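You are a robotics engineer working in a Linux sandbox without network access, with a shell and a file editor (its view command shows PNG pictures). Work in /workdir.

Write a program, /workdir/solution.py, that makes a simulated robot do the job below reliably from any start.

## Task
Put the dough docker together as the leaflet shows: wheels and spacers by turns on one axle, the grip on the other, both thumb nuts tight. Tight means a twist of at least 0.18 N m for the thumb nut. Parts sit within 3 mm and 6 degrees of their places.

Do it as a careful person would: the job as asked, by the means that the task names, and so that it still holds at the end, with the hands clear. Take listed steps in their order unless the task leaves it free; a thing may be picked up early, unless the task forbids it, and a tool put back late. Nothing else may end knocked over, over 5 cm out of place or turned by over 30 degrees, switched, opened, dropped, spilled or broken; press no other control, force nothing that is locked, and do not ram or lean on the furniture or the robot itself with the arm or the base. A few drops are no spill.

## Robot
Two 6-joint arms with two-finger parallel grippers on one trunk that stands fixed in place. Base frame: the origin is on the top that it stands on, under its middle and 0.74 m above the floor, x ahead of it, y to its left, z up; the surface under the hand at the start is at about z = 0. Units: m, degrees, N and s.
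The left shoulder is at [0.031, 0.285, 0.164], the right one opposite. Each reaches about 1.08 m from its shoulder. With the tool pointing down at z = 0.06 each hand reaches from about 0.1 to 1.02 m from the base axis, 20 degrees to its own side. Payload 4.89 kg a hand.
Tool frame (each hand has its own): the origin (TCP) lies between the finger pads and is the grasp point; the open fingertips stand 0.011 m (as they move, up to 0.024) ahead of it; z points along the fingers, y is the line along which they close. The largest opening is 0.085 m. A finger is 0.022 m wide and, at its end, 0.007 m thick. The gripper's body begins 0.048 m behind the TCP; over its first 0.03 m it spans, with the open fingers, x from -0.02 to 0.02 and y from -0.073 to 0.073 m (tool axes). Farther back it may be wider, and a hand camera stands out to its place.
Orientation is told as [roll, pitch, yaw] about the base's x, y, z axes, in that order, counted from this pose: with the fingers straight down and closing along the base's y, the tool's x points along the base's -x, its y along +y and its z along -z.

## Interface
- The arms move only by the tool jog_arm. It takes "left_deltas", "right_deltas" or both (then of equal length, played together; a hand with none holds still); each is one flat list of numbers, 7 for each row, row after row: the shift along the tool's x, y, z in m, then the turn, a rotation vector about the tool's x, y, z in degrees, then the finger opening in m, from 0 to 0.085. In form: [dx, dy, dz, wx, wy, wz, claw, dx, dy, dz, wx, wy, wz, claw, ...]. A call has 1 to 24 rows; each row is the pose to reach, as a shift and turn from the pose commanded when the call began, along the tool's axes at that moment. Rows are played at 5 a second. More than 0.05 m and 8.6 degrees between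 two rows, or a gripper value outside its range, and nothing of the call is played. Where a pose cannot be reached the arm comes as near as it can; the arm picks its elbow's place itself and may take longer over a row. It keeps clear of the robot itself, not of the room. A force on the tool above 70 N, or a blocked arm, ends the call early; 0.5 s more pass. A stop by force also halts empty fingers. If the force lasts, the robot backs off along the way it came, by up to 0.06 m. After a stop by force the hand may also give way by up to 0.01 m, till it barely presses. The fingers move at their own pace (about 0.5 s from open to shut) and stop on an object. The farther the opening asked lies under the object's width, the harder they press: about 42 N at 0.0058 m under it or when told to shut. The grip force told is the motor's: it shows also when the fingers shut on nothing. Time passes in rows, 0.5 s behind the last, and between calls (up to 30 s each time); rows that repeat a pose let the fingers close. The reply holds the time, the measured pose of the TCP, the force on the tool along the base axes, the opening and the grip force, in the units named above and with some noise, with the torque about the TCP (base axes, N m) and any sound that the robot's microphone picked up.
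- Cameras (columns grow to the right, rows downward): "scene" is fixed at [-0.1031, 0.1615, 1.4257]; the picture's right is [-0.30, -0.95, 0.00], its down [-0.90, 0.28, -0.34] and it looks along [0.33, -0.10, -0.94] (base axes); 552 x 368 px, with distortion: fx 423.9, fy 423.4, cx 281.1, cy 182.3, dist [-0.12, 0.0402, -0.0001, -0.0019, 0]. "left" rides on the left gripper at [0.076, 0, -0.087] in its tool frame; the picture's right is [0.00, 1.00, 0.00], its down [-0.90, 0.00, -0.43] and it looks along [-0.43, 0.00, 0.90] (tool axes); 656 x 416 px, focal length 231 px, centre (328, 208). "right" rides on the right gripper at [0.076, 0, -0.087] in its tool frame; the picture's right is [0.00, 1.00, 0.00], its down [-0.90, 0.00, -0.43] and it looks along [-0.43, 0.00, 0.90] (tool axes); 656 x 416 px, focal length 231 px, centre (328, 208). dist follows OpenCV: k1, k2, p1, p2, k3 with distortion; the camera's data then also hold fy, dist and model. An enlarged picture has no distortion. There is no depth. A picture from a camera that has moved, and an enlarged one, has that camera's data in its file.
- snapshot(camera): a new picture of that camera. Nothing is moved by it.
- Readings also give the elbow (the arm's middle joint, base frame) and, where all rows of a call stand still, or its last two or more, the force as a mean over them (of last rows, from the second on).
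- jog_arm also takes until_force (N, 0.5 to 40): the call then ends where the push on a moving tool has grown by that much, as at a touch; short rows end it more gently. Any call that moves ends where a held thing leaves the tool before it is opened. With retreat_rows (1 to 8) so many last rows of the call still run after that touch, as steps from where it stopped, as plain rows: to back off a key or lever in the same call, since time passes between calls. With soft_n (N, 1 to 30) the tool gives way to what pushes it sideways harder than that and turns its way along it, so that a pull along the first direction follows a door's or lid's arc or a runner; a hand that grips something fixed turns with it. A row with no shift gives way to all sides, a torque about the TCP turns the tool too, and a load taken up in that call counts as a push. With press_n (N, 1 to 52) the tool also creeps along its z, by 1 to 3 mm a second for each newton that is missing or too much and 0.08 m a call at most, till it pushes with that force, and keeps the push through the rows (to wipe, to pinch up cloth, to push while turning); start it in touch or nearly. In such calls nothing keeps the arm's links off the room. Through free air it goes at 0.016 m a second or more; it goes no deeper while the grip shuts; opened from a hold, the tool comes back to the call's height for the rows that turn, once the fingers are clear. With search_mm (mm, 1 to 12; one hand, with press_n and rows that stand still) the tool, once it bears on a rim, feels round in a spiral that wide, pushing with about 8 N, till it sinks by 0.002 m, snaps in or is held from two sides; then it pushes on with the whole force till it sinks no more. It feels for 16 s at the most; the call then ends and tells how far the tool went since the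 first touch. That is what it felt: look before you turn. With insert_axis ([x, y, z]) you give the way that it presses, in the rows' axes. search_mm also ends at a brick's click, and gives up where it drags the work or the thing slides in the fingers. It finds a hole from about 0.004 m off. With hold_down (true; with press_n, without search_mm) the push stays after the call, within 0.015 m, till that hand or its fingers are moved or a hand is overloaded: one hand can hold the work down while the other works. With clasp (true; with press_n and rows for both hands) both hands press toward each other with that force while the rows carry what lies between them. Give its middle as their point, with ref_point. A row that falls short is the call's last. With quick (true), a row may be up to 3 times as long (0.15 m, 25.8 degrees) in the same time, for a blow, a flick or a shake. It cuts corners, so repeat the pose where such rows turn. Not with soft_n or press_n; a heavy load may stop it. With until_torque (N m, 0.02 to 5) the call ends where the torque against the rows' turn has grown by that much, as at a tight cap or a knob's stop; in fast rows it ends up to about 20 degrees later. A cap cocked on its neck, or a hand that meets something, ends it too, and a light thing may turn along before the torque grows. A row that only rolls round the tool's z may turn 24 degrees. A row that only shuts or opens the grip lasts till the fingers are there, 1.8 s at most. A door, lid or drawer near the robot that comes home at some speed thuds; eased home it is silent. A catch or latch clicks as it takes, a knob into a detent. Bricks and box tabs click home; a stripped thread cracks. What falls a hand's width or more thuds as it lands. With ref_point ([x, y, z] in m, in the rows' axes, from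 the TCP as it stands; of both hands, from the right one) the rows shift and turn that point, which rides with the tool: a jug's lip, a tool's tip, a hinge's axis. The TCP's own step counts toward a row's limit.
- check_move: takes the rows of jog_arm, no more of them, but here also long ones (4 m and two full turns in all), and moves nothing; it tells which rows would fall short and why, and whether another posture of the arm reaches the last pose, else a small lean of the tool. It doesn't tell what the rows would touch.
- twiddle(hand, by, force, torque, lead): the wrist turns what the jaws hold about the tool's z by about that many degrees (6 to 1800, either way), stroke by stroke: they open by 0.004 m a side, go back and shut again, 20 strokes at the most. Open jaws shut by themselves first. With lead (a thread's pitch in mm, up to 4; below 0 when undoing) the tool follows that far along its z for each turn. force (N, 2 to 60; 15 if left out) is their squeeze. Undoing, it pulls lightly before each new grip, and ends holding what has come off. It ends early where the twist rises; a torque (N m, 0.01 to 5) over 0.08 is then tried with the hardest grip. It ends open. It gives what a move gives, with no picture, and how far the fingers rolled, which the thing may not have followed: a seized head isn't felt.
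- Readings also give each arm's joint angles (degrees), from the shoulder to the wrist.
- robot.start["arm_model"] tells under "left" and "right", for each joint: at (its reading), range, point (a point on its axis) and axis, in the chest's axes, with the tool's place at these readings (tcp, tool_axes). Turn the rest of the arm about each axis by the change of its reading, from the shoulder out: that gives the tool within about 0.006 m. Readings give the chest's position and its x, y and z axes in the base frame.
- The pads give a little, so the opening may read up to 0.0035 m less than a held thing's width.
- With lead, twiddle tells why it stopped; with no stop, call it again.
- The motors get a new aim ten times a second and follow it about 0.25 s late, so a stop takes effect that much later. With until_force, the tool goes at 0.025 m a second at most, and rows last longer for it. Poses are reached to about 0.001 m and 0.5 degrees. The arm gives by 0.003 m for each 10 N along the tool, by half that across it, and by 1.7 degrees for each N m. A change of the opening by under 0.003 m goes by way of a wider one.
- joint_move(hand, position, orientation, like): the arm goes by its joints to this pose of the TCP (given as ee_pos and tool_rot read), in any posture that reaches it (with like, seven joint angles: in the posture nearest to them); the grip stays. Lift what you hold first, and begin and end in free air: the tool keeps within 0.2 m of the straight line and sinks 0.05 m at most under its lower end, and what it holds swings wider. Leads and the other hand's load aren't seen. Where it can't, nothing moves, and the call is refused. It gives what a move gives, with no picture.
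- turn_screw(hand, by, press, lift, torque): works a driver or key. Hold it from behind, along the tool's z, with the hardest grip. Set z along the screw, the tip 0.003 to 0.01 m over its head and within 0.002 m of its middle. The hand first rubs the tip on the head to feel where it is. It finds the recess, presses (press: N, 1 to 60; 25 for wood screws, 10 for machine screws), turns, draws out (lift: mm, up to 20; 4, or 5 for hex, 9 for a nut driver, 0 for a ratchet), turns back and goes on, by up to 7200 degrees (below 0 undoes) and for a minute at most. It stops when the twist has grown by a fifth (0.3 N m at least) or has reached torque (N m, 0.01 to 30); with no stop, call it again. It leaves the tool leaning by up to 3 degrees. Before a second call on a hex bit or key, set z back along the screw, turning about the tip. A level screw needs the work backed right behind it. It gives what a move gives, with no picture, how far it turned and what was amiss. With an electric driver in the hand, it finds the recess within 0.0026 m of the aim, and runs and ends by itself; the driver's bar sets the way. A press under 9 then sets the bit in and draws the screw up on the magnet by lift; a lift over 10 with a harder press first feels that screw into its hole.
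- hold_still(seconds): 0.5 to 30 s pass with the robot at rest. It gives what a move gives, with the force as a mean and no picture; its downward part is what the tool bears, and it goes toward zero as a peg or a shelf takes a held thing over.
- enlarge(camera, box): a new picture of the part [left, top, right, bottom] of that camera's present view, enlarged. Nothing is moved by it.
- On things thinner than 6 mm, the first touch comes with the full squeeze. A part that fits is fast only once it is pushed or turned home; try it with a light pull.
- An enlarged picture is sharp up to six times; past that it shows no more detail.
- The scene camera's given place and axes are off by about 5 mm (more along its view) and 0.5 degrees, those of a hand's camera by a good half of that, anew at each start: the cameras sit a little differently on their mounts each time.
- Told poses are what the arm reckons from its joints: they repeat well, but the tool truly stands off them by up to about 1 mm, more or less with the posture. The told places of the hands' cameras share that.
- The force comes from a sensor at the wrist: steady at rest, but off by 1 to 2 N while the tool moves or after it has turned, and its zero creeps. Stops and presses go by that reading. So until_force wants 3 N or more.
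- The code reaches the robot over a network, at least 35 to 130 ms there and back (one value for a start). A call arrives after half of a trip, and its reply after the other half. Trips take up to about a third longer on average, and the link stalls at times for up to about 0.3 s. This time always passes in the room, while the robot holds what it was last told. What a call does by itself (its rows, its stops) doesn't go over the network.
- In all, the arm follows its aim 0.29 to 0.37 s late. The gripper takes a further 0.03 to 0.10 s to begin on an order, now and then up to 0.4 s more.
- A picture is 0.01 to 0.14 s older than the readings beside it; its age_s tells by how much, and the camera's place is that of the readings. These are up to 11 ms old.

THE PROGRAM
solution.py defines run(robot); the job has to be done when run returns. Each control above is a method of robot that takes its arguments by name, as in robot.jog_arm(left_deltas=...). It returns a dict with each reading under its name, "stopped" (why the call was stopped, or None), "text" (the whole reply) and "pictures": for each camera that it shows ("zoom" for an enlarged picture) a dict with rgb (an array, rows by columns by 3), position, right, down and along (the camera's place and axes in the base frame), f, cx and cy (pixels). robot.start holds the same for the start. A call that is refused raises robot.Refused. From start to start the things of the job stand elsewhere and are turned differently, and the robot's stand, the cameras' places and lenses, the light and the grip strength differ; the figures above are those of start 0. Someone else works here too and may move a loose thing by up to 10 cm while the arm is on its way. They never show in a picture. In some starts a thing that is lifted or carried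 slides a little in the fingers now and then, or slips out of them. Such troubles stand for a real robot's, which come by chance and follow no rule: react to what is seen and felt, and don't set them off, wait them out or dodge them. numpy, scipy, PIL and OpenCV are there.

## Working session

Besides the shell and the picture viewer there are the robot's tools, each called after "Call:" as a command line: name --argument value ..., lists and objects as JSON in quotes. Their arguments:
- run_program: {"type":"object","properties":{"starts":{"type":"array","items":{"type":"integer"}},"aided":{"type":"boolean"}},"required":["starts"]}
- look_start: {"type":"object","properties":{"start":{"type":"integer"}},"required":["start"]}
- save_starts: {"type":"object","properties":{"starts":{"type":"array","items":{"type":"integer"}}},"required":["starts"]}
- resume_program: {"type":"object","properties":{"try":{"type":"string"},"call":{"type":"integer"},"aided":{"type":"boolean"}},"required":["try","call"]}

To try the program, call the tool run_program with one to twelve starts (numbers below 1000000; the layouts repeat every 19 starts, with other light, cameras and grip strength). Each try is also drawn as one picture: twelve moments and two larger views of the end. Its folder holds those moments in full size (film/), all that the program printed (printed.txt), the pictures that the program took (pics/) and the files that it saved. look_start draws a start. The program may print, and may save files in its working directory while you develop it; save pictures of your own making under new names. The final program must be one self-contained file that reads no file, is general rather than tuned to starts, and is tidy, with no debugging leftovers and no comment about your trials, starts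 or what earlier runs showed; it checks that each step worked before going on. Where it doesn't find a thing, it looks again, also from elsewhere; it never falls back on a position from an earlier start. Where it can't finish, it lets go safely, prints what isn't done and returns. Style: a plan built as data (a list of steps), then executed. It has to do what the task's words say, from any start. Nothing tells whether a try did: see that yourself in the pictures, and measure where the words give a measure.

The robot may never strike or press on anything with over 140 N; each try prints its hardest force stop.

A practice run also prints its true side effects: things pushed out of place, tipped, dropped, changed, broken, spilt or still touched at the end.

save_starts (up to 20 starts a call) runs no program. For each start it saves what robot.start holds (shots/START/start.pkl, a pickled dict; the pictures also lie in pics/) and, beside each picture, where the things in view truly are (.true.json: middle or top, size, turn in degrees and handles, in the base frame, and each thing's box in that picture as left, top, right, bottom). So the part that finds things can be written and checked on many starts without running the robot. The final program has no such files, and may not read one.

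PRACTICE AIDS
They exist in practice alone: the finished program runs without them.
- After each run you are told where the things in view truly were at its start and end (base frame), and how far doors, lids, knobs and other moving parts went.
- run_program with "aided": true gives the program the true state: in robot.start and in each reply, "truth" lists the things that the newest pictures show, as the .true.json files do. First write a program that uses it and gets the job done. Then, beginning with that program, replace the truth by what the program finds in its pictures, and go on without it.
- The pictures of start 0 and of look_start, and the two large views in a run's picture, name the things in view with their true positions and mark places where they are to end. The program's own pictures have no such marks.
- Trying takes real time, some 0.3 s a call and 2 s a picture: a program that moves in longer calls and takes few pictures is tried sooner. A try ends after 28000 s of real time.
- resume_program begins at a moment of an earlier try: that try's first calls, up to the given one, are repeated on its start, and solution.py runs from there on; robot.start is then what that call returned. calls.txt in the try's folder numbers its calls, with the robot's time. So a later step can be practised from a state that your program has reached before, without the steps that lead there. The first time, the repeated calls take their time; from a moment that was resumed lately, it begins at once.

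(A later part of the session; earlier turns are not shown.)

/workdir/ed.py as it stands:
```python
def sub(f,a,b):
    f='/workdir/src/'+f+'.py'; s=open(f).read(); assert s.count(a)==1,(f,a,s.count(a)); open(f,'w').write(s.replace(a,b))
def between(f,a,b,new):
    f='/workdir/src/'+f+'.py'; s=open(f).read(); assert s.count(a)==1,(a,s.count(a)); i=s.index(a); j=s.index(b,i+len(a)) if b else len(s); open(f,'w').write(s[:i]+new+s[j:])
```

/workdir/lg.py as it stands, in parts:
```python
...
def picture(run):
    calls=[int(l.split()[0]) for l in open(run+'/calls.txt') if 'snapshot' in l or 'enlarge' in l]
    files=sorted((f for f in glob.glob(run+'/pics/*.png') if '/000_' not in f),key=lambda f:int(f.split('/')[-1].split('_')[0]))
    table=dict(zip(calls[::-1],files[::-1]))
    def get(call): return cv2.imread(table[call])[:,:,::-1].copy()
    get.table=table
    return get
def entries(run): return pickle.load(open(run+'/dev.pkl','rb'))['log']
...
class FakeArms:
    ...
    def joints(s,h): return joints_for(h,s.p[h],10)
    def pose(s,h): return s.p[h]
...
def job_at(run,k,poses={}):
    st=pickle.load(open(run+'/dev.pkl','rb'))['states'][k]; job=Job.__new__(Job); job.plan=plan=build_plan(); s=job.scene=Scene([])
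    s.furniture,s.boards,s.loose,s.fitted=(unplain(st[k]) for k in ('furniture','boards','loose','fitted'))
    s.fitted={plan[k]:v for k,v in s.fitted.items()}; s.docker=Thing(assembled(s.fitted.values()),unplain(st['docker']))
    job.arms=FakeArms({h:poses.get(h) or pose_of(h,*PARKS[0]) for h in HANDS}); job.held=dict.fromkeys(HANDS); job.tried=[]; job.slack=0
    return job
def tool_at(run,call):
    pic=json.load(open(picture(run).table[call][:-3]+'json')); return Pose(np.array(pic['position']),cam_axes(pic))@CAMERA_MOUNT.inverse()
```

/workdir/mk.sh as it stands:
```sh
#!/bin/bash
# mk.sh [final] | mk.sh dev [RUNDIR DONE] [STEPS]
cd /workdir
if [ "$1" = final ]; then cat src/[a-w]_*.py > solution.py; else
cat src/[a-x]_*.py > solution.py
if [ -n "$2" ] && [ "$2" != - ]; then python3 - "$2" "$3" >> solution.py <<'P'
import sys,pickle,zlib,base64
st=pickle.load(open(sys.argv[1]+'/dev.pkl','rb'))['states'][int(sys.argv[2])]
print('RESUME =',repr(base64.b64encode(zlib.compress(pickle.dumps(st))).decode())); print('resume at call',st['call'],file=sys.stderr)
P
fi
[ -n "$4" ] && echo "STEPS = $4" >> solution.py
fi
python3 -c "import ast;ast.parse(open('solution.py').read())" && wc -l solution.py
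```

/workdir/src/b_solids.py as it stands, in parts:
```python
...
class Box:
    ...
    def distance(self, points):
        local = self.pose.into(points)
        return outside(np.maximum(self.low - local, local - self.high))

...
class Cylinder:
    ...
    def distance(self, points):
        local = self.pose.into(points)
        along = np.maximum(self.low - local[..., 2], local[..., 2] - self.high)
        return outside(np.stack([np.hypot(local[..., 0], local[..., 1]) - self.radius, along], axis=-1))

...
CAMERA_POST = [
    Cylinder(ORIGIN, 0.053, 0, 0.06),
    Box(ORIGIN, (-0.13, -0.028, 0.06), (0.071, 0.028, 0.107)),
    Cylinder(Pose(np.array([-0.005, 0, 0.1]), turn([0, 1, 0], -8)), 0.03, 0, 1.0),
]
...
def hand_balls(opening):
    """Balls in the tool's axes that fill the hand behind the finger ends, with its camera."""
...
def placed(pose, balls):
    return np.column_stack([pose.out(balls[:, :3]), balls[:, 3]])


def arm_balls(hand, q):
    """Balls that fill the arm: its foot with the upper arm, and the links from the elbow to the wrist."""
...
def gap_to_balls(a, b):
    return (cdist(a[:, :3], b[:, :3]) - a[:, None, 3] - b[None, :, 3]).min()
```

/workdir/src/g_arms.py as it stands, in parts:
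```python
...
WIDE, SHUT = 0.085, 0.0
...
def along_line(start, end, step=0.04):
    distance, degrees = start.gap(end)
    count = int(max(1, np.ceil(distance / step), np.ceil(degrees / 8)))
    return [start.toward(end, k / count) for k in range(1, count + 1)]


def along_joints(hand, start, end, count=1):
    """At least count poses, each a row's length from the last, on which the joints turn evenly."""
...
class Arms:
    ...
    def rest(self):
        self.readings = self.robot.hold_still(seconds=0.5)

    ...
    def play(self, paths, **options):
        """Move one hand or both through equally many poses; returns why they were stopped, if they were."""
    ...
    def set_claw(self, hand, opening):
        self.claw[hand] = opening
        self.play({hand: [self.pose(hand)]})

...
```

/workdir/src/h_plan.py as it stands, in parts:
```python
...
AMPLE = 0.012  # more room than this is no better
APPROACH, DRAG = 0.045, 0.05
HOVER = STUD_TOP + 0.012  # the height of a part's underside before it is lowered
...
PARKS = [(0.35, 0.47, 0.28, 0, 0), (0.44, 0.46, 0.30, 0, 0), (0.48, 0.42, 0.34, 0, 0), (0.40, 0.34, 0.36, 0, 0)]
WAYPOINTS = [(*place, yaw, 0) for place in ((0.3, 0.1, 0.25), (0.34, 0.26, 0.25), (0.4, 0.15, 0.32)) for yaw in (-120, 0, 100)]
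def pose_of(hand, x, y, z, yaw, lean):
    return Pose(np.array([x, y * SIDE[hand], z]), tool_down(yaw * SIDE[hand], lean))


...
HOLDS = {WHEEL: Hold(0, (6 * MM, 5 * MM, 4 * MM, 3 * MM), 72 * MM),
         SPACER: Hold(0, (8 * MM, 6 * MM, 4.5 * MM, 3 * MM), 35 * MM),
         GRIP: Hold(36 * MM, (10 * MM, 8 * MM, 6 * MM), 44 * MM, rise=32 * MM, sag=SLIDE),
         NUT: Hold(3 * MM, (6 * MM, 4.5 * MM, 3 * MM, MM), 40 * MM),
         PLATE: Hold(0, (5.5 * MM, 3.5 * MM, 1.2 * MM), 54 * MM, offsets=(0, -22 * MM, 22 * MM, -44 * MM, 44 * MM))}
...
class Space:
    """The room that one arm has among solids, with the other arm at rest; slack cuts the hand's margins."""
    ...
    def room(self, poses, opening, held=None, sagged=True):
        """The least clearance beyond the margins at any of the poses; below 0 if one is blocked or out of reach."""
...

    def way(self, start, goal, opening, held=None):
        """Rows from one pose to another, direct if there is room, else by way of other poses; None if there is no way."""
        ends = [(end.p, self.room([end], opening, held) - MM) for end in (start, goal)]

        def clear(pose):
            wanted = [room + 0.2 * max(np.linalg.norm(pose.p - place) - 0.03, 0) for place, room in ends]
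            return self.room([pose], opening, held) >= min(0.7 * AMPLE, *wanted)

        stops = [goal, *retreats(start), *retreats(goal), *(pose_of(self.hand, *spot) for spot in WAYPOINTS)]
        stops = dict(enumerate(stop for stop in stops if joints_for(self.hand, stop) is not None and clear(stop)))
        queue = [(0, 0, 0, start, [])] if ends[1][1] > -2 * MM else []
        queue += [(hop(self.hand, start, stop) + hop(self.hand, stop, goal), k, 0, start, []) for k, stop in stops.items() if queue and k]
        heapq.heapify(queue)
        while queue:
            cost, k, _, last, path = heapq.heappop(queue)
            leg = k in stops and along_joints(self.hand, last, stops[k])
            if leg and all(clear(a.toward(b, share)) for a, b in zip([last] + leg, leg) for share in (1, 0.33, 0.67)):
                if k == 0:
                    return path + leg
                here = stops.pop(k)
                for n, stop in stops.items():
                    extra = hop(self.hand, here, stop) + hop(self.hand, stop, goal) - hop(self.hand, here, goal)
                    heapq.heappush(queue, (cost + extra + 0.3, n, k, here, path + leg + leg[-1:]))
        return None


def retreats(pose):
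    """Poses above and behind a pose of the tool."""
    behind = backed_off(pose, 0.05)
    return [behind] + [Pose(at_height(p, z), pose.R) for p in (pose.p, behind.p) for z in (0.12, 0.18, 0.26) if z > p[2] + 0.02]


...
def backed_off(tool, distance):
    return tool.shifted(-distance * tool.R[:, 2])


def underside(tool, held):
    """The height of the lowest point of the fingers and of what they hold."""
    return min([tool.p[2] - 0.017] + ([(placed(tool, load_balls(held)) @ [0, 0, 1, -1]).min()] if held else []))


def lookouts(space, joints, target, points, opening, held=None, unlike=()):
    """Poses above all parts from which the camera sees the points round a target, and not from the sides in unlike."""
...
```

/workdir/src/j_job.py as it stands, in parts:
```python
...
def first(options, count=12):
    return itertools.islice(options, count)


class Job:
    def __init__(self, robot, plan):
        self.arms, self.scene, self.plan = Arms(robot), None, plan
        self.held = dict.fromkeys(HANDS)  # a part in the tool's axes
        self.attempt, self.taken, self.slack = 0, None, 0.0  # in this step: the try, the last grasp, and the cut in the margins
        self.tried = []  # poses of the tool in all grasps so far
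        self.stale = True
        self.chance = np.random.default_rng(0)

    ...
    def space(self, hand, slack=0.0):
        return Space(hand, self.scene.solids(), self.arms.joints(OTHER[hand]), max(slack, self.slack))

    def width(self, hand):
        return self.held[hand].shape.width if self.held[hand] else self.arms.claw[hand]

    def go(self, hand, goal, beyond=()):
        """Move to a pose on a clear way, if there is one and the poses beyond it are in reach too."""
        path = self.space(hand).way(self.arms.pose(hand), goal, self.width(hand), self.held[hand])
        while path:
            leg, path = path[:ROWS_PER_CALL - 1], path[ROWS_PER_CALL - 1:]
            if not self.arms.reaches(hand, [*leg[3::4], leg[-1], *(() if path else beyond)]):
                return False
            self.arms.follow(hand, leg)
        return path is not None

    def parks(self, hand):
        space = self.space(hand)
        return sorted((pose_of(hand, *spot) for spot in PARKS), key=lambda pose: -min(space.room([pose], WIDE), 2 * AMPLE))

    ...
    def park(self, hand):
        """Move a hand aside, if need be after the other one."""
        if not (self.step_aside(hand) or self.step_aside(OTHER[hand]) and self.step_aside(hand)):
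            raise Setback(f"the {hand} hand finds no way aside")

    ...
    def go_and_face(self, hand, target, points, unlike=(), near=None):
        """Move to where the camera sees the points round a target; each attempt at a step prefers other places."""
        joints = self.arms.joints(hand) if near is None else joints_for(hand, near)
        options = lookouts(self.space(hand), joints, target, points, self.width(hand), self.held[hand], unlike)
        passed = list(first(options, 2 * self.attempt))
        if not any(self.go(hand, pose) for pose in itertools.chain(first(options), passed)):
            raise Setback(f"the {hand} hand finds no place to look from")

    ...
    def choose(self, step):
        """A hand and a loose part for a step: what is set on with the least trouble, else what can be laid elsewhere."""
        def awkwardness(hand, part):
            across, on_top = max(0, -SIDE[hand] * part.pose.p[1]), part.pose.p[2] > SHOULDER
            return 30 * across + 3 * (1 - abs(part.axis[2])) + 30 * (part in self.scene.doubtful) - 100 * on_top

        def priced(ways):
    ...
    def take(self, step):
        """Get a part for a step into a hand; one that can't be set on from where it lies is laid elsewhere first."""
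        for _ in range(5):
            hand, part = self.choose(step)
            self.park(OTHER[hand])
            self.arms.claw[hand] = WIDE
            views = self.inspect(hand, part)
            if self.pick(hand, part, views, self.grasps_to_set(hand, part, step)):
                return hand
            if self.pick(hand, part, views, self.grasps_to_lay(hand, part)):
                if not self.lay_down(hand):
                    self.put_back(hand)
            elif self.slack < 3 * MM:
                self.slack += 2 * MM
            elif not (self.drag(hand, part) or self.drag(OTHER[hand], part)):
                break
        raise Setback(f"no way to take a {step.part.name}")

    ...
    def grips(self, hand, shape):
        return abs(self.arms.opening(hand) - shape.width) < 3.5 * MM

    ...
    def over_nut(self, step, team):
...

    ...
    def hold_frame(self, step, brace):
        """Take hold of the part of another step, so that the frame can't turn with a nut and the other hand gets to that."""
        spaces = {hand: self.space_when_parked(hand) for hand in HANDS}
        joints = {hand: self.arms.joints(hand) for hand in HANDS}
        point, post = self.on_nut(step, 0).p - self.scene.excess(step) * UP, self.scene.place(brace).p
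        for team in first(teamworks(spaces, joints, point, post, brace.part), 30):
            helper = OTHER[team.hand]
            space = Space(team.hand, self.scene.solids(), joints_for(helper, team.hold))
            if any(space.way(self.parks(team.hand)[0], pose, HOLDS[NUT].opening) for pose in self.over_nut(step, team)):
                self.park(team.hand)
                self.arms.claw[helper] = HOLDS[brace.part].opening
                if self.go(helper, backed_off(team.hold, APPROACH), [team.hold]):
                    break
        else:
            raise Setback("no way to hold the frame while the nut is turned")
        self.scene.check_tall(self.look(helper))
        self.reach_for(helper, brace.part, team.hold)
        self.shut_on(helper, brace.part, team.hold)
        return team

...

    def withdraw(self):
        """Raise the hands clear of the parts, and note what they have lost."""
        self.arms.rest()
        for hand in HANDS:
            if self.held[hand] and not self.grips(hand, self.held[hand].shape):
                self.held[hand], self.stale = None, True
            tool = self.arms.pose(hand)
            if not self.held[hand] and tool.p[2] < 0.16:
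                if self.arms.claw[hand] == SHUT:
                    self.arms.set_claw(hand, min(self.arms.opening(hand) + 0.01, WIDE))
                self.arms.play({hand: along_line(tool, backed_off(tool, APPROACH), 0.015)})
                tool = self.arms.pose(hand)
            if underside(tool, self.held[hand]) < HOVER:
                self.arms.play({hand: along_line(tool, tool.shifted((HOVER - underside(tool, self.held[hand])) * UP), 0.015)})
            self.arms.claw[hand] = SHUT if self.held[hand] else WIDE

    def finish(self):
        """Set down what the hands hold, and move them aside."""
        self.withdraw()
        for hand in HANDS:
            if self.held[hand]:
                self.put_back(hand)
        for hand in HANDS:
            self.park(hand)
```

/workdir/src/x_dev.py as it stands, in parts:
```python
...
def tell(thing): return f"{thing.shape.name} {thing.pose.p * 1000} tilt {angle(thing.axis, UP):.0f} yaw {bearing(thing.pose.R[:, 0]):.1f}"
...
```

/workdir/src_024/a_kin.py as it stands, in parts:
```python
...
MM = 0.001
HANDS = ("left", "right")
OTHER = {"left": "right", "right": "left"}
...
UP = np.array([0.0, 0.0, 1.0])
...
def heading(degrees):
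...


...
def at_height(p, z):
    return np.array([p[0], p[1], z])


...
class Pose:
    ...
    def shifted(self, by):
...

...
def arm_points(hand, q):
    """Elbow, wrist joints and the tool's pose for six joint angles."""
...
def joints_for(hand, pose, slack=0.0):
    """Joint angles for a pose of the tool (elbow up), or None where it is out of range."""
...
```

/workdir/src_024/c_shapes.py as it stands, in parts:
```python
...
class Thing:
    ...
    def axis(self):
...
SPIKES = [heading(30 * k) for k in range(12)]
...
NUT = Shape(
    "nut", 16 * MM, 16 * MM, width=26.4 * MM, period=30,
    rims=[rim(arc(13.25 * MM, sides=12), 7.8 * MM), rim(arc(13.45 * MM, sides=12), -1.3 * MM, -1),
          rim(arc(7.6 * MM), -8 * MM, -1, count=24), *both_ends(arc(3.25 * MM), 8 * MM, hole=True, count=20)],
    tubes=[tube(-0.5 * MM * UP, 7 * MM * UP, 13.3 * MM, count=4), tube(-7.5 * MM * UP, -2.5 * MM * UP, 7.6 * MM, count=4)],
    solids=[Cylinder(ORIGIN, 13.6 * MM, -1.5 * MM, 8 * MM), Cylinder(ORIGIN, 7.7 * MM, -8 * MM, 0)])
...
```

```bash
cd /workdir && tail -40 runs/031_start135/log.txt; ls runs/031_start135/pics | tail -12; tail -20 runs/031_start150/log.txt; tail -12 runs/031_start150/calls.txt; cat dv.py
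```

```text
[210 297s] >>> done, slide on: spacer, wheel axle, 79 mm up
[221 310s] inspect left wheel [167.2 345.9  15. ] tilt 24 yaw 10.6 m 0.74 err [ 0.2 -0.1  0. ] ttilt 25
[229 320s] took left lean 60 from vertical 38 opening 58.9 grip 20.7
[232 323s] docker 1 [ 95.2 125.7  -0.3] yaw -91.7 n 295 m 0.80 err [-0.8 -0.3 -0.8] ttilt 0
[235 327s] in hand shift [ 0.  -0.   0.4] turn [0.1 0.2 0.1] m 0.82
[236 327s] docker 2 [ 95.2 125.7  -0.3] yaw -91.7 n 13 m 0.15 err [-0.8 -0.3 -0.8] ttilt 0
[240 336s] felt down to 91.5 short [-0.1 -0.   0.5] F [-0.7 -0.2  1.5] 
[245 341s] docker 1 [ 95.2 126.2  -0.1] yaw -91.8 n 165 m 0.79 err [-0.8  0.2 -0.6] ttilt 0
[245 341s] on axle [-0.1 -0.4 -0.1] tilt 0.4 m 0.70
[245 341s] >>> done, slide on: wheel, wheel axle, 92 mm up
[254 351s] inspect right grip [ 394.6 -234.6   64.3] tilt 0 yaw -6.0 m 0.95 err [0.6 0.4 0.3] ttilt 0
[262 362s] took right lean 0 from vertical 0 opening 28.9 grip 20.7
[265 366s] docker 1 [ 95.3 126.6  -0.4] yaw -91.7 n 230 m 0.81 err [-0.7  0.6 -0.9] ttilt 0
[268 369s] in hand shift [ 0.5  0.1 -1.3] turn [ 0.  -0.3  0. ] m 0.78
[269 369s] docker 2 [ 95.3 126.5  -0.6] yaw -91.7 n 238 m 0.64 err [-0.7  0.5 -1.1] ttilt 0
[273 382s] felt down to 7.1 short [-0.2  0.3  3.1] F [-0.3  0.   0.7] touch
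[276 385s] docker 1 [ 95.3 126.3   0.2] yaw -91.5 n 189 m 0.65 err [-0.7  0.3 -0.3] ttilt 0
[276 385s] on axle [-0.3  0.7  1.1] tilt 0.2 m 0.73
[276 385s] >>> done, slide on: grip, grip axle, 5 mm up
[283 392s] inspect right side plate [ 395.1 -133.1   27.8] tilt 0 yaw -91.2 m 0.92 err [ 0.1 -0.1  0.8] ttilt 0
[291 403s] took right lean 15 from vertical 15 opening 39.9 grip 20.9
[294 408s] docker 1 [ 95.6 127.2  -0.8] yaw -91.6 n 289 m 0.65 err [-0.4  1.2 -1.3] ttilt 0
[297 412s] in hand shift [0.4 0.1 3.7] turn [-0.1  0.2 -0.1] m 0.80
[300 414s] in hand shift [-0.  -0.   0.3] turn [-0.2 -0.2  0.1] m 0.79
[301 414s] docker 2 [ 95.6 127.   -0.6] yaw -91.6 n 102 m 0.50 err [-0.4  1.  -1.1] ttilt 0
[304 422s] felt down to 110.2 short [0.4 0.2 2.2] F [-0.5 -0.3 -0.2] touch
[307 425s] docker 1 [ 95.6 127.4   0.9] yaw -91.5 n 98 m 0.69 err [-0.4  1.4  0.4] ttilt 0
[307 425s] on axle [0.1 0.1 0.3] tilt 0.3 m 0.79
[307 425s] >>> done, slide on: side plate, axles, 109 mm up
[311 433s] >>> screw on: nut, wheel axle, 114 mm up: the left hand finds no place to look from
[312 442s] >>> screw on: nut, wheel axle, 114 mm up: the left hand finds no place to look from
[313 454s] >>> screw on: nut, wheel axle, 114 mm up: the left hand finds no place to look from
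[314 467s] >>> screw on: nut, wheel axle, 114 mm up: the left hand finds no place to look from
[315 480s] >>> screw on: nut, wheel axle, 114 mm up: the left hand finds no place to look from
[316 495s] >>> screw on: nut, wheel axle, 114 mm up: the left hand finds no place to look from
[317 510s] >>> screw on: nut, wheel axle, 114 mm up: the left hand finds no place to look from
[318 526s] >>> screw on: nut, wheel axle, 114 mm up: the left hand finds no place to look from
[319 545s] >>> NOT done, screw on: nut, wheel axle, 114 mm up
[319 545s] >>> NOT done, screw on: nut, grip axle, 114 mm up
[319 545s] >>> end after 9 steps; sim 545 cpu 228 real 969 mem 360
320_zoom.json
320_zoom.png
328_zoom.json
328_zoom.png
332_zoom.json
332_zoom.png
335_zoom.json
335_zoom.png
336_zoom.json
336_zoom.png
342_zoom.json
342_zoom.png
[572 883s] roll 3 other F [-0.1  2.2  0.3] [286.2 111.  145.5] yaw -162.0 F [ 0.9 -2.5  1. ] T [-9.  2. 20.] open 26.1  [('do', [0.238, 0.115, 0.063], -6.0), ('th', [0.286, 0.111, 0.122], 153.0)]
[573 884s] roll 3 other F [-0.3  2.2  0.6] [286.  110.6 145.5] yaw -165.2 F [ 0.4 -1.4  0.2] T [ 2.  2. 23.] open 26.1  [('do', [0.238, 0.115, 0.063], -6.0), ('th', [0.286, 0.111, 0.122], 150.0)]
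[574 885s] roll 3 other F [-0.1  2.6  1. ] [286.  110.7 145.5] yaw -168.0 F [ 0.3 -1.9  0.4] T [-1. -1. 23.] open 26.1  [('do', [0.238, 0.115, 0.063], -6.0), ('th', [0.286, 0.111, 0.122], 147.0)]
[575 886s] roll 3 other F [-0.3  2.4  1.4] [286.  110.4 145.5] yaw -171.1 F [ 0.3 -1.4  0.2] T [-1.  4. 25.] open 26.1  [('do', [0.238, 0.115, 0.063], -6.0), ('th', [0.286, 0.11, 0.122], 144.0)]
[576 887s] roll 3 other F [-0.9  2.2  1.7] [286.  110.2 145.5] yaw -174.1 F [ 0.3 -2.5  0.4] T [-16.   1.  27.] open 26.1  [('do', [0.238, 0.115, 0.063], -6.0), ('th', [0.286, 0.11, 0.122], 141.0)]
[577 888s] roll 3 other F [-0.1  2.6  0.7] [285.9 110.2 145.5] yaw -177.2 F [ 0.4 -2.5  0.3] T [-17.   4.  29.] open 26.1  [('do', [0.238, 0.115, 0.063], -6.0), ('th', [0.286, 0.11, 0.122], 138.0)]
[578 888s] roll 3 other F [-0.2  2.6  0.8] [286.  110.3 145.5] yaw 179.9 F [ 0.3 -3.   0.4] T [-11.  -3.  31.] open 26.1  [('do', [0.238, 0.115, 0.063], -6.0), ('th', [0.286, 0.11, 0.122], 135.0)]
[579 889s] roll 3 other F [-0.1  2.4  0.7] [285.9 110.2 145.5] yaw 176.9 F [ 0.7 -2.8  0.1] T [-16.   6.  32.] open 26.1  [('do', [0.238, 0.115, 0.063], -6.0), ('th', [0.286, 0.11, 0.122], 132.0)]
[580 890s] roll 3 other F [-0.2  3.6  0.3] [285.9 110.4 145.5] yaw 173.7 F [ 0.7 -3.   0.7] T [-14.   3.  26.] open 26.1  [('do', [0.238, 0.115, 0.063], -6.0), ('th', [0.286, 0.11, 0.122], 129.0)]
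[581 892s] roll 3 other F [-1.   3.9  1.1] [285.9 110.5 145.5] yaw 171.0 F [ 1.  -3.5  0.6] T [-5.  7. 37.] open 26.1  [('do', [0.238, 0.115, 0.063], -6.0), ('th', [0.286, 0.11, 0.122], 126.0)]
[582 892s] roll 3 other F [-0.3  3.5  0.8] [285.9 110.4 145.5] yaw 167.9 F [ 0.7 -3.8  0.9] T [-17.   0.  37.] open 26.1  [('do', [0.238, 0.115, 0.063], -6.0), ('th', [0.286, 0.11, 0.122], 124.0)]
[583 893s] roll 3 other F [-0.6  3.9  1.2] [285.9 110.6 145.6] yaw 165.3 F [ 0.9 -3.6  0.5] T [-6.  3. 38.] open 26.1  [('do', [0.238, 0.115, 0.063], -6.0), ('th', [0.286, 0.111, 0.122], 121.0)]
[584 894s] roll 3 other F [-1.1  4.5  1.3] [285.8 110.4 145.6] yaw 162.1 F [ 0.7 -3.4  0.4] T [-6. -3. 40.] open 26.1  [('do', [0.238, 0.115, 0.063], -7.0), ('th', [0.285, 0.11, 0.122], 118.0)]
[585 895s] roll 3 other F [-0.8  4.3  1.1] [285.8 110.5 145.6] yaw 159.1 F [ 0.7 -4.3  0.6] T [-15.   1.  43.] open 26.1  [('do', [0.238, 0.115, 0.063], -7.0), ('th', [0.285, 0.11, 0.122], 116.0)]
[585 895s] WRUNG True 0.43
[588 899s] docker 1 [238.2 114.4   1.5] yaw -6.6 n 188 m 0.72 err [0.2 0.4 1. ] ttilt 0
[588 899s] on axle [-0.5  0.1 -1.2] tilt 1.4 m 0.86
[594 909s] >>> done, screw on: nut, grip axle, 114 mm up
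[597 913s] >>> the hands could not be moved aside: the left hand finds no way aside
[597 913s] >>> end after 11 steps; sim 913 cpu 174 real 2285 mem 373
586 896.9 s jog_arm
587 898.6 s jog_arm
588 898.6 s enlarge
589 899.5 s check_move
590 904.7 s jog_arm
591 904.7 s check_move
592 905.9 s jog_arm
593 907.0 s jog_arm
594 908.6 s jog_arm
595 909.6 s hold_still
596 911.0 s jog_arm
597 912.7 s jog_arm
import pickle,sys,time,glob,json
for f in sorted(glob.glob('/workdir/src/[a-x]_*.py')): exec(compile(open(f).read(),f,'exec'))
np.set_printoptions(suppress=True,linewidth=170,precision=2)
def cam_axes(pic): return Rot.from_matrix(np.array([pic['right'],pic['down'],pic['along']]).T).as_matrix()
def mkview(s,mount=CAMERA_MOUNT):
    return View(s['pic'],Pose(s['pose'][0],cam_axes(s['pic'])@CAMERA_MOUNT.R.T),mount,s['opening'])
def draw(view,things,solids=(),scale=1,crop=None,text=''):
    im=cv2.resize(view.rgb[:,:,::-1],None,fx=scale,fy=scale,interpolation=cv2.INTER_CUBIC)
    for t in things:
        _,px,n=view.outline(t,solids)
        for p in px: cv2.circle(im,tuple(np.round(((p+.5)*scale-.5)*16).astype(int).tolist()),14,(0,255,0),-1,cv2.LINE_AA,4)
    if crop is not None:
        c=(view.project(things[0].pose.p if crop is True else crop)+.5)*scale; r=things[0].shape.size*1.35/view.grain(things[0].pose.p)*scale
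        k=320/(2*r); im=cv2.warpAffine(im,np.array([[k,0,160-k*c[0]],[0,k,160-k*c[1]]]),(320,320),flags=cv2.INTER_CUBIC if k>1 else cv2.INTER_AREA)
    cv2.putText(im,text,(3,14),0,.45,(0,255,255)); return im
def sheet(ims,cols,out='tmp/m1.png'):
    ims=list(ims)
    while len(ims)%cols: ims.append(ims[0]*0)
    cv2.imwrite(out,np.vstack([np.hstack(ims[k:k+cols]) for k in range(0,len(ims),cols)]))
def load(run, tags=('survey','cal')):
    S=pickle.load(open(run+'/views.pkl','rb')); out={}
    for s in S:
        if s['pic']['rgb'].ndim<3: s['pic']['rgb']=cv2.imdecode(s['pic']['rgb'],1)
    for h in HANDS:
        mine=[s for s in S if s['hand']==h]
        cal=[s for s in mine if s['tag'] in tags]
        off=np.mean([s['pic']['position']-s['pose'][0]-cam_axes(s['pic'])@CAMERA_MOUNT.R.T@CAMERA_MOUNT.p for s in (cal or mine)],axis=0) if mine else 0
        for s in mine:
            R=cam_axes(s['pic'])@CAMERA_MOUNT.R.T
            s['view']=View(s['pic'],Pose(s['pic']['position']-off-R@CAMERA_MOUNT.p,R),CAMERA_MOUNT,s['opening'])
        if cal:
            m,pts=calibrate([s['view'] for s in cal]); out[h]=(m,pts)
            for s in mine: s['view'].mount=m
    return S,out
NAMES={'spiked wheel':WHEEL,'spacer':SPACER,'thumb nut':NUT,'wooden grip':GRIP,'side plate':PLATE,'docker frame':FRAME,'drying board':BOARD}
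def from_truth(T):
    out=[]
    for t in T:
        sh=NAMES.get(t['name'])
        if sh is None: continue
        c=np.array(t['centre'],float)
        if sh in (FRAME,BOARD): c[2]=0
        th=Thing(sh,upright(c,t['yaw'])); th.tilt=t['tilt']; out.append(th)
    return out
def truth_of(start): return json.load(open(f'/workdir/shots/{start%19}/pics/000_scene.true.json'))
def leaflet_solids(T):
    L=[t for t in T if 'leaflet' in t['name']][0]
    P=upright(at_height(L['centre'],0),L['yaw']+90)
    slope=np.degrees(np.arctan2(.265,.193))
    return [Box(P@Pose(np.array([-.0965,0,0]),turn([0,1,0],-slope)),(0,-.21,-.1),(.33,.21,0)),Box(P,(.0965,-2,0),(1,2,2))]
def true_world(T):
    things=from_truth(T)
    boards=[t for t in things if t.shape is BOARD]
    for b in boards:
        if b.pose.p[1]<0: b.shape=PEG_BOARD
        b.pose=b.pose@upright([0,0,0],0)
    return things
import os
def cached(run):
    f='/workdir/tmp/'+run.replace('/','_')+'.cal'
    if os.path.exists(f):
        c=pickle.load(open(f,'rb')); S,_=load(run,tags=())
        for h in HANDS:
            cal=[s for s in S if s['hand']==h]
            for s in cal: s['view'].mount=Pose(*c[h][0])
        return S,{h:(Pose(*c[h][0]),c[h][1]) for h in HANDS}
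    S,c=load(run); pickle.dump({h:((m.p,m.R),p) for h,(m,p) in c.items()},open(f,'wb')); return S,c
RUNS=['runs/011_start38']+sorted(glob.glob('runs/012_*'))
```

```bash
cd /workdir && sed -n '240,256p' runs/031_start135/calls.txt; cat > t37.py <<'E'
from lg import *
run='runs/031_start135'
job=job_at(run,9); job.attempt=0
for h in HANDS:
    sp=job.space(h)
    print(h,[round(sp.room([pose_of(h,*s)],WIDE)*1000,1) for s in PARKS], [p.p for p in job.parks(h)])
print([tell(t) for t in job.scene.loose])
nut=min(job.scene.loose,key=lambda t:abs(t.pose.p[1]-0.005))
top=nut.pose.p+0.01*UP
for k,s in enumerate(PARKS):
  for kr,sr in enumerate(PARKS):
    job.arms.p['left']=pose_of('left',*s); job.arms.p['right']=pose_of('right',*sr)
    sp=job.space('left'); 
    L=list(first(lookouts(sp,job.arms.joints('left'),top,top+nut.shape.size*np.array(SPIKES),WIDE),3))
    print(k,kr,len(L),[sp.way(job.arms.pose('left'),p,WIDE) is not None for p in L])
E
python3 t37.py
```

```text
240 336.0 s jog_arm
241 337.1 s jog_arm
242 338.5 s jog_arm
243 339.1 s check_move
244 341.0 s jog_arm
245 341.1 s enlarge
246 342.1 s check_move
247 345.0 s jog_arm
248 345.9 s check_move
249 348.4 s jog_arm
250 348.4 s snapshot
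251 348.6 s enlarge
252 349.3 s check_move
253 351.2 s jog_arm
254 351.2 s enlarge
255 352.2 s check_move
256 353.9 s jog_arm
left [30.0, np.float64(17.8), np.float64(8.7), np.float64(9.5)] [array([0.35, 0.47, 0.28]), array([0.44, 0.46, 0.3 ]), array([0.4 , 0.34, 0.36]), array([0.48, 0.42, 0.34])]
right [30.0, 30.0, 30.0, 30.0] [array([ 0.35, -0.47,  0.28]), array([ 0.44, -0.46,  0.3 ]), array([ 0.48, -0.42,  0.34]), array([ 0.4 , -0.34,  0.36])]
['nut [355.08   5.58   8.43] tilt 0 yaw 19.2', 'nut [ 303.75 -155.73   19.98] tilt 0 yaw 4.6']
0 0 3 [False, False, False]
0 1 3 [False, False, False]
0 2 3 [False, False, False]
0 3 3 [False, False, False]
1 0 3 [False, False, False]
1 1 3 [False, False, False]
1 2 3 [False, False, False]
1 3 3 [False, False, False]
2 0 3 [False, False, False]
2 1 3 [False, False, False]
2 2 3 [False, False, False]
2 3 3 [False, False, False]
3 0 3 [False, False, False]
3 1 3 [False, False, False]
3 2 3 [False, False, False]
3 3 3 [False, False, False]
```

```bash
cd /workdir && cat > t37.py <<'E'
from lg import *
run='runs/031_start135'
job=job_at(run,9); job.attempt=0
nut=min(job.scene.loose,key=lambda t:abs(t.pose.p[1]-0.005))
top=nut.pose.p+0.01*UP
sp=job.space('left')
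for s in job.scene.furniture: print(type(s).__name__, s.pose.p, s.pose.R[:,0], getattr(s,'low',None), getattr(s,'high',None))
L=list(first(lookouts(sp,job.arms.joints('left'),top,top+nut.shape.size*np.array(SPIKES),WIDE),12))
start=job.arms.pose('left')
for p in L:
    leg=along_joints('left',start,p)
    print(p.p, joints_for('left',p), f'{sp.room([p],WIDE)*1000:.1f}', np.array([sp.room([a],WIDE)*1000 for a in leg]).round())
for w in WAYPOINTS:
    p=pose_of('left',*w); print(w, f'{sp.room([p],WIDE)*1000:.1f}')
E
python3 t37.py
```

```text
Cylinder [0. 0. 0.] [1. 0. 0.] 0 0.06
Box [0. 0. 0.] [1. 0. 0.] (-0.13, -0.028, 0.06) (0.071, 0.028, 0.107)
Cylinder [-0.01  0.    0.1 ] [0.99 0.   0.14] 0 1.0
Box [0.46 0.14 0.  ] [ 0.5  -0.02  0.87] (0, np.float64(-0.24240359634618658), -0.15) (0.33, np.float64(0.19347604795140275), 0)
Box [0.62 0.13 0.  ] [ 1.   -0.04  0.  ] (0.04, -2, 0) (1, 2, 2)
[0.43 0.03 0.15] [ 32.6   10.95 108.19 119.13  90.    47.6 ] 30.0 [30. 21. 14.  9.  8.  9. 10.  8.  9. 10. 17. 28. 30. 30. 30. 30.]
[0.43 0.01 0.15] [ 34.22  13.02 105.58 118.6   90.    34.22] 30.0 [30. 22. 14. 10.  8.  8. 10.  9.  8.  9. 14. 23. 30. 30. 30. 30. 30.]
[0.42 0.04 0.15] [ 31.32   8.56 111.08 119.64  90.    61.32] 30.0 [30. 21. 14.  9.  8.  9. 10.  8.  9. 10. 16. 25. 30. 30. 30. 30.]
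[ 0.43 -0.01  0.15] [ 36.06  14.67 103.44 118.11  90.    21.06] 30.0 [30. 22. 15. 10.  8.  9.  9.  9.  8.  9. 12. 19. 30. 30. 30. 30. 30. 30.]
[ 0.42 -0.03  0.15] [ 38.03  15.84 101.89 117.73  90.     8.03] 30.0 [30. 22. 15. 10.  8.  9. 10. 10.  8.  9. 10. 17. 26. 30. 30. 30. 30. 30. 30.]
[ 0.41 -0.05  0.15] [ 40.04  16.48 101.03 117.52  90.    -4.96] 30.0 [30. 23. 16. 11.  8.  9.  9. 10.  8.  9.  9. 14. 23. 30. 30. 30. 30. 30. 30. 30.]
[ 0.39 -0.06  0.15] [ 42.    16.56 100.93 117.49  90.   -18.  ] 30.0 [30. 22. 15. 10.  8.  9. 10. 10.  8.  9. 10. 17. 26. 30. 30. 30. 30. 30. 30. 30.]
[ 0.34 -0.07  0.15] [ 46.71  13.51 104.95 118.46  90.   -58.29] 30.0 [30. 22. 14. 10.  8.  8. 10.  9.  8.  9. 14. 23. 30. 30. 30. 30. 30. 30. 30. 30.]
[ 0.37 -0.07  0.15] [ 43.82  16.07 101.58 117.66  90.   -31.18] 30.0 [30. 22. 15. 10.  8.  9.  9.  9.  8.  8. 12. 19. 29. 30. 30. 30. 30. 30. 30. 30.]
[ 0.36 -0.07  0.15] [ 45.42  15.04 102.95 118.    90.   -44.58] 30.0 [30. 22. 14. 10.  8.  8. 10.  9.  8.  9. 13. 21. 30. 30. 30. 30. 30. 30. 30. 30.]
[0.41 0.06 0.15] [ 30.47   5.97 114.07 120.05  90.    75.47] 30.0 [30. 20. 13.  9.  8.  9. 10.  8.  8. 12. 21. 30. 30. 30. 30.]
[ 0.32 -0.06  0.15] [ 47.6   11.55 107.44 118.99  90.   -72.4 ] 30.0 [30. 21. 14. 10.  8.  9. 10.  9.  9.  9. 15. 24. 30. 30. 30. 30. 30. 30. 30. 30.]
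(0.3, 0.1, 0.25, -120, 0) 30.0
(0.3, 0.1, 0.25, 0, 0) 30.0
(0.3, 0.1, 0.25, 100, 0) 30.0
(0.34, 0.26, 0.25, -120, 0) 9.2
(0.34, 0.26, 0.25, 0, 0) 9.2
(0.34, 0.26, 0.25, 100, 0) 9.2
(0.4, 0.15, 0.32, -120, 0) 30.0
(0.4, 0.15, 0.32, 0, 0) 30.0
(0.4, 0.15, 0.32, 100, 0) 30.0
```

```bash
cd /workdir && grep -n "team" runs/031_start150/log.txt; cat > t38.py <<'E'
from lg import *
run='runs/031_start150'
job=job_at(run,11); job.attempt=0
print(tell(job.scene.docker))
L=[e for e in entries(run)]
calls=[l.split() for l in open(run+'/calls.txt')]
pic=picture(run)
for c in sorted(pic.table):
    if c>500: print(c,pic.table[c], tool_at(run,c).p)
E
python3 t38.py
```

```text
92:[339 483s] team right 224 -104 hold [290.1 109.6  51.4] v 45 open 30.0 F [-0.3 -0.2 -0.3]
147:[508 764s] team right 216 -112 hold [182.6 119.3  46.6] v 60 open 58.4 F [-0.2 -0.2  4. ]
docker [238.17 114.43   1.48] tilt 0 yaw -6.6
504 runs/031_start150/pics/550_left.png [0.14 0.12 0.07]
513 runs/031_start150/pics/559_zoom.png [0.29 0.11 0.2 ]
588 runs/031_start150/pics/637_zoom.png [0.29 0.11 0.19]
```

```bash
cd /workdir && cat > t38.py <<'E'
from lg import *
run='runs/031_start150'
job=job_at(run,11); job.attempt=0
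t=tool_at(run,504)
hold=backed_off(t,-APPROACH); print(hold.p, joints_for('left',hold))
p=backed_off(hold,2*APPROACH); p=p.shifted(max(HOVER-underside(p,None),0)*UP); print(p.p, joints_for('left',p), joints_for('left',p,10))
job.arms.p['left']=p
sp=job.space('left')
for q in (hold,backed_off(hold,APPROACH),backed_off(hold,2*APPROACH),p): print(q.p, joints_for('left',q,10), sp.room([q],WIDE), sp.room([q],0.07))
for r in retreats(p): print('retreat',r.p, joints_for('left',r,10), sp.room([r],WIDE))
for k in PARKS:
    g=pose_of('left',*k); leg=along_joints('left',p,g); print(sp.way(p,g,WIDE) is not None, np.array([sp.room([a],WIDE)*1000 for a in leg]).round())
for w in WAYPOINTS:
    g=pose_of('left',*w); leg=along_joints('left',p,g); print(w, leg and np.array([sp.room([a],WIDE)*1000 for a in leg]).round())
E
python3 t38.py
```

```text
[0.18 0.12 0.05] [  81.09   29.52  153.73  197.82  148.62 -106.89]
[0.1  0.12 0.15] [ 95.95  -5.63 143.99 128.   149.18 -77.92] [ 95.95  -5.63 143.99 128.   149.18 -77.92]
[0.18 0.12 0.05] [  81.09   29.52  153.73  197.82  148.62 -106.89] 0.011520385330780654 0.0040343239591033786
[0.14 0.12 0.07] [ 88.72  16.58 152.05 170.52 149.72 -92.14] 0.01699608093789512 0.015510870716087696
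[0.1  0.12 0.09] [ 95.95   7.04 147.8  144.47 149.18 -77.92] 0.012654868268154606 0.016313497433112594
[0.1  0.12 0.15] [ 95.95  -5.63 143.99 128.   149.18 -77.92] 0.03 0.03
retreat [0.06 0.12 0.18] [103.35  -7.49 136.54 107.2  147.11 -64.42] 0.016335864857983155
retreat [0.1  0.12 0.18] [ 95.95  -9.76 141.87 121.74 149.18 -77.92] 0.03
retreat [0.1  0.12 0.26] [ 95.95 -18.67 133.83 104.79 149.18 -77.92] 0.03
retreat [0.06 0.12 0.26] [103.35 -15.14 128.44  91.45 147.11 -64.42] 0.020127790208376455
False [ 18.  -4. -11.  -2.  22.  29.  30.  30.  30.  30.  30.  30.  30.  30.  30.  30.  30.  30.  30.  30.  30.  30.  30.  30.]
False [ 17.  -8. -22. -16.   6.  26.  26.  30.  30.  30.  30.  30.  30.  30.  30.  30.  30.  30.  30.  30.  30.  30.  30.  30.]
False [ 16. -11. -29. -26.  -5.  22.  30.  30.  30.  30.  30.  30.  30.  30.  30.  30.  30.  30.  30.  30.  30.  30.  30.  30.]
False [ 20.  -5. -22. -24. -11.  12.  30.  30.  30.  30.  30.  30.  30.  30.  30.  30.  30.  30.  30.  30.  30.  30.  30.  30.]
(0.3, 0.1, 0.25, -120, 0) [ 12. -17. -31. -19.  11.  25.  29.  30.  30.  30.  30.  30.]
(0.3, 0.1, 0.25, 0, 0) [ 30.  12.  -4. -17. -27. -31. -28. -19.  -5.  11.  22.  20.  19.  21.  26.  30.  30.  30.  30.  30.  30.  30.  30.  30.]
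(0.3, 0.1, 0.25, 100, 0) [ 30.  24.  12.   2.  -8. -17. -24. -29. -31. -30. -25. -19. -10.   0.  11.  20.  22.  27.  30.  30.  30.  30.  30.  30.  30.  30.  30.  30.  30.  30.  30.  30.  30.
  30.  30.  30.]
(0.34, 0.26, 0.25, -120, 0) [ 13. -10. -10.   6.  21.  26.  24.  30.  30.  30.  30.  30.  30.  30.]
(0.34, 0.26, 0.25, 0, 0) [ 26.   8.  -6. -13. -11.  -0.  16.  30.  30.  30.  30.  30.  30.  30.  30.  30.  30.  30.  30.  30.  30.  30.  30.  30.]
(0.34, 0.26, 0.25, 100, 0) [ 30.  20.   8.  -2. -10. -13. -13.  -8.  -0.  10.   8.   4.   4.   4.  -1.   0.   8.  15.  23.  30.  30.  30.  30.  30.  30.  30.  30.  30.  30.  30.  30.  30.  30.
  30.  30.  30.]
(0.4, 0.15, 0.32, -120, 0) [  2. -34. -32.   6.  30.  30.  30.  30.  30.  30.  30.  30.]
(0.4, 0.15, 0.32, 0, 0) [ 24.   2. -19. -34. -39. -32. -15.   6.  17.  20.  27.  30.  30.  30.  30.  30.  30.  30.  30.  30.  30.  30.  30.  30.]
(0.4, 0.15, 0.32, 100, 0) [ 30.  16.   2. -12. -25. -34. -39. -38. -32. -21.  -8.   6.  17.  19.  24.  30.  30.  30.  30.  30.  30.  30.  30.  30.  30.  30.  30.  30.  30.  30.  30.  30.  30.
  30.  30.  30.]
```

```bash
cd /workdir && cat >> t38.py <<'E'
g=pose_of('left',*PARKS[0]); leg=along_joints('left',p,g)
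a=leg[2]; q=joints_for('left',a); near,far=arm_balls('left',q); hand=placed(a,hand_balls(WIDE))
print(q, a.p, arm_points('left',q)[:3])
print('self',gap_to_balls(np.vstack([far[-5:],hand]),near),'other',gap_to_balls(np.vstack([near,far,hand]),sp.other))
for nm,b in (('near',near[3:]),('far',far),('hand',hand)):
    for s in sp.solids:
        d=(s.distance(b[:,:3])-b[:,3])
        if d.min()<0.02: print(nm,d.argmin(),type(s).__name__,s.pose.p,d.min())
t0=time.time(); [sp.room([a],WIDE) for _ in range(200)]; print((time.time()-t0)/200)
E
python3 t38.py | tail -8
```

```text
(0.4, 0.15, 0.32, 0, 0) [ 24.   2. -19. -34. -39. -32. -15.   6.  17.  20.  27.  30.  30.  30.  30.  30.  30.  30.  30.  30.  30.  30.  30.  30.]
(0.4, 0.15, 0.32, 100, 0) [ 30.  16.   2. -12. -25. -34. -39. -38. -32. -21.  -8.   6.  17.  19.  24.  30.  30.  30.  30.  30.  30.  30.  30.  30.  30.  30.  30.  30.  30.  30.  30.  30.  30.
  30.  30.  30.]
[ 79.35  -9.02 141.33 123.23 141.78 -72.79] [0.17 0.14 0.16] (array([0.05, 0.49, 0.58]), array([0.1 , 0.2 , 0.32]), array([-0.01,  0.08,  0.3 ]))
self 0.1293758914772158 other 0.20620885999588262
far 18 Cylinder [-0.01  0.    0.1 ] 0.003593902079619779
hand 18 Cylinder [-0.01  0.    0.1 ] -0.00033378821098396794
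0.0008190059661865234
```

```bash
cd /workdir && cp -r src src_031 && cat ed.py && cat > e1.py <<'E'
from ed import *
sub('h_plan','''    def way(self, start, goal, opening, held=None):
        """Rows from one pose to another, direct if there is room, else by way of other poses; None if there is no way."""
''','''    def way(self, start, goal, opening, held=None, failures=0):
        """Rows from one pose to another, direct if there is room, else by way of other poses; None if there is no way.

        After two failures more poses are tried, and after three less room will do.
        """
''')
sub('h_plan','''>= min(0.7 * AMPLE, *wanted)

        stops = [goal, *retreats(start), *retreats(goal), *(pose_of(self.hand, *spot) for spot in WAYPOINTS)]
''','''>= min(AMPLE * (0.7 if failures < 3 else 0.25), *wanted)

        stops = [goal, *retreats(start), *retreats(goal), *(pose_of(self.hand, *spot) for spot in WAYPOINTS)]
        if failures > 1:
            stops += [Pose(at_height(end.p, max(end.p[2], 0.18)) + 0.07 * heading(side), end.R)
                      for end in (start, goal) for side in range(0, 360, 60)]
''')
sub('j_job','''        self.tried = []  # poses of the tool in all grasps so far
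''','''        self.chosen, self.tried = [], []  # so far: each hand with the place of its part, and the poses of the tool in all grasps
        self.failures = dict.fromkeys(HANDS, 0)  # searches for a way that have failed since the hand last found one
''')
sub('j_job','''self.width(hand), self.held[hand])
        while path:
''','''self.width(hand), self.held[hand], self.failures[hand])
        self.failures[hand] = 0 if path else self.failures[hand] + 1
        while path:
''')
sub('j_job','''            return 30 * across + 3 * (1 - abs(part.axis[2])) + 30 * (part in self.scene.doubtful) - 100 * on_top
''','''            shyness = sum(4 for other, place in self.chosen if other == hand and np.linalg.norm(place - part.pose.p) < 0.02)
            return 30 * across + 3 * (1 - abs(part.axis[2])) + 30 * (part in self.scene.doubtful) - 100 * on_top + shyness
''')
sub('j_job','''            hand, part = self.choose(step)
''','''            hand, part = self.choose(step)
            self.chosen.append((hand, part.pose.p))
''')
sub('j_job','''pose, HOLDS[NUT].opening) for pose in self.over_nut(step, team)):
''','''pose, HOLDS[NUT].opening, None, self.attempt) for pose in self.over_nut(step, team)):
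''')
between('j_job','    def withdraw(self):','    def finish(self):','''    def edge_away(self, hand, shift):
        """Shift a hand as far as its arm keeps clear of the furniture and of the robot."""
        space = Space(hand, self.scene.furniture if self.scene else CAMERA_POST, self.arms.joints(OTHER[hand]), 3 * MM)
        tool, opening = self.arms.pose(hand), self.arms.opening(hand)
        least = min(space.room([tool], opening), 0) - MM
        line = along_line(tool, tool.shifted(shift), 0.015)
        self.arms.play({hand: list(itertools.takewhile(lambda pose: space.room([pose], opening) > least, line))})

    def withdraw(self):
        """Raise the hands clear of the parts, and note what they have lost."""
        self.arms.rest()
        for hand in HANDS:
            if self.held[hand] and not self.grips(hand, self.held[hand].shape):
                self.held[hand], self.stale = None, True
            if not self.held[hand] and self.arms.pose(hand).p[2] < 0.16:
                if self.arms.claw[hand] == SHUT:
                    self.arms.set_claw(hand, min(self.arms.opening(hand) + 0.01, WIDE))
                self.edge_away(hand, -APPROACH * self.arms.pose(hand).R[:, 2])
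            rise = HOVER - underside(self.arms.pose(hand), self.held[hand])
            if rise > 0:
                self.edge_away(hand, rise * UP)
            self.arms.claw[hand] = SHUT if self.held[hand] else WIDE

''')
E
python3 e1.py && sed -i 's/job.tried=\[\]; job.slack=0/job.tried=[]; job.chosen=[]; job.slack=0; job.attempt=0; job.failures=dict.fromkeys(HANDS,0)/' lg.py && tail -75 src/j_job.py | tail -42
cat > t39.py <<'E'
from lg import *
job=job_at('runs/031_start135',9)
nut=min(job.scene.loose,key=lambda t:abs(t.pose.p[1]-0.005)); top=nut.pose.p+0.01*UP
t0=time.time(); job.go_and_face('left',top,top+nut.shape.size*np.array(SPIKES)); print(time.time()-t0, len(job.arms.moves), job.arms.pose('left').p)
t0=time.time(); job.park('left'); print(time.time()-t0, len(job.arms.moves), job.arms.pose('left').p)
run='runs/031_start150'
job=job_at(run,11)
t=tool_at(run,504); hold=backed_off(t,-APPROACH)
p=backed_off(hold,2*APPROACH); p=p.shifted(max(HOVER-underside(p,None),0)*UP)
job.arms.p['left']=p
t0=time.time(); job.park('left'); print(time.time()-t0, len(job.arms.moves), job.arms.pose('left').p)
sp=job.space('left')
for h,path in job.arms.moves: print(np.array([sp.room([a],WIDE)*1000 for a in path]).round())
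E
python3 t39.py
```

```text
def sub(f,a,b):
    f='/workdir/src/'+f+'.py'; s=open(f).read(); assert s.count(a)==1,(f,a,s.count(a)); open(f,'w').write(s.replace(a,b))
def between(f,a,b,new):
    f='/workdir/src/'+f+'.py'; s=open(f).read(); assert s.count(a)==1,(a,s.count(a)); i=s.index(a); j=s.index(b,i+len(a)) if b else len(s); open(f,'w').write(s[:i]+new+s[j:])
        most = 0
        for turned in range(3, int(min(sweep, 60)), 3):
            self.arms.roll(hand, 3)
            twist = self.arms.twist(hand) - zero - DRIFT * turned
            most = max(most, twist)
            if most > TWIST or twist < most - 0.08 or (turned > 6 and most < SNUG / 3):
                break
        return most > TIGHT

    # ---- when things go wrong

    def edge_away(self, hand, shift):
        """Shift a hand as far as its arm keeps clear of the furniture and of the robot."""
        space = Space(hand, self.scene.furniture if self.scene else CAMERA_POST, self.arms.joints(OTHER[hand]), 3 * MM)
        tool, opening = self.arms.pose(hand), self.arms.opening(hand)
        least = min(space.room([tool], opening), 0) - MM
        line = along_line(tool, tool.shifted(shift), 0.015)
        self.arms.play({hand: list(itertools.takewhile(lambda pose: space.room([pose], opening) > least, line))})

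    def withdraw(self):
        """Raise the hands clear of the parts, and note what they have lost."""
        self.arms.rest()
        for hand in HANDS:
            if self.held[hand] and not self.grips(hand, self.held[hand].shape):
                self.held[hand], self.stale = None, True
            if not self.held[hand] and self.arms.pose(hand).p[2] < 0.16:
                if self.arms.claw[hand] == SHUT:
                    self.arms.set_claw(hand, min(self.arms.opening(hand) + 0.01, WIDE))
                self.edge_away(hand, -APPROACH * self.arms.pose(hand).R[:, 2])
            rise = HOVER - underside(self.arms.pose(hand), self.held[hand])
            if rise > 0:
                self.edge_away(hand, rise * UP)
            self.arms.claw[hand] = SHUT if self.held[hand] else WIDE

    def finish(self):
        """Set down what the hands hold, and move them aside."""
        self.withdraw()
        for hand in HANDS:
            if self.held[hand]:
                self.put_back(hand)
        for hand in HANDS:
            self.park(hand)
4.5201897621154785 1 [ 0.43 -0.01  0.15]
7.157128095626831 2 [0.48 0.42 0.34]
2.3308629989624023 2 [0.48 0.42 0.34]
[28. 25. 25. 12.  9. 16. 30. 30. 30. 30. 30. 30. 30. 30. 30. 30. 30. 30. 30. 30. 30.]
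[30. 30. 30. 30. 30. 30. 30.]
```

```bash
cd /workdir && ./mk.sh dev runs/031_start135 9
```

```text
2284 solution.pyresume at call 307
```

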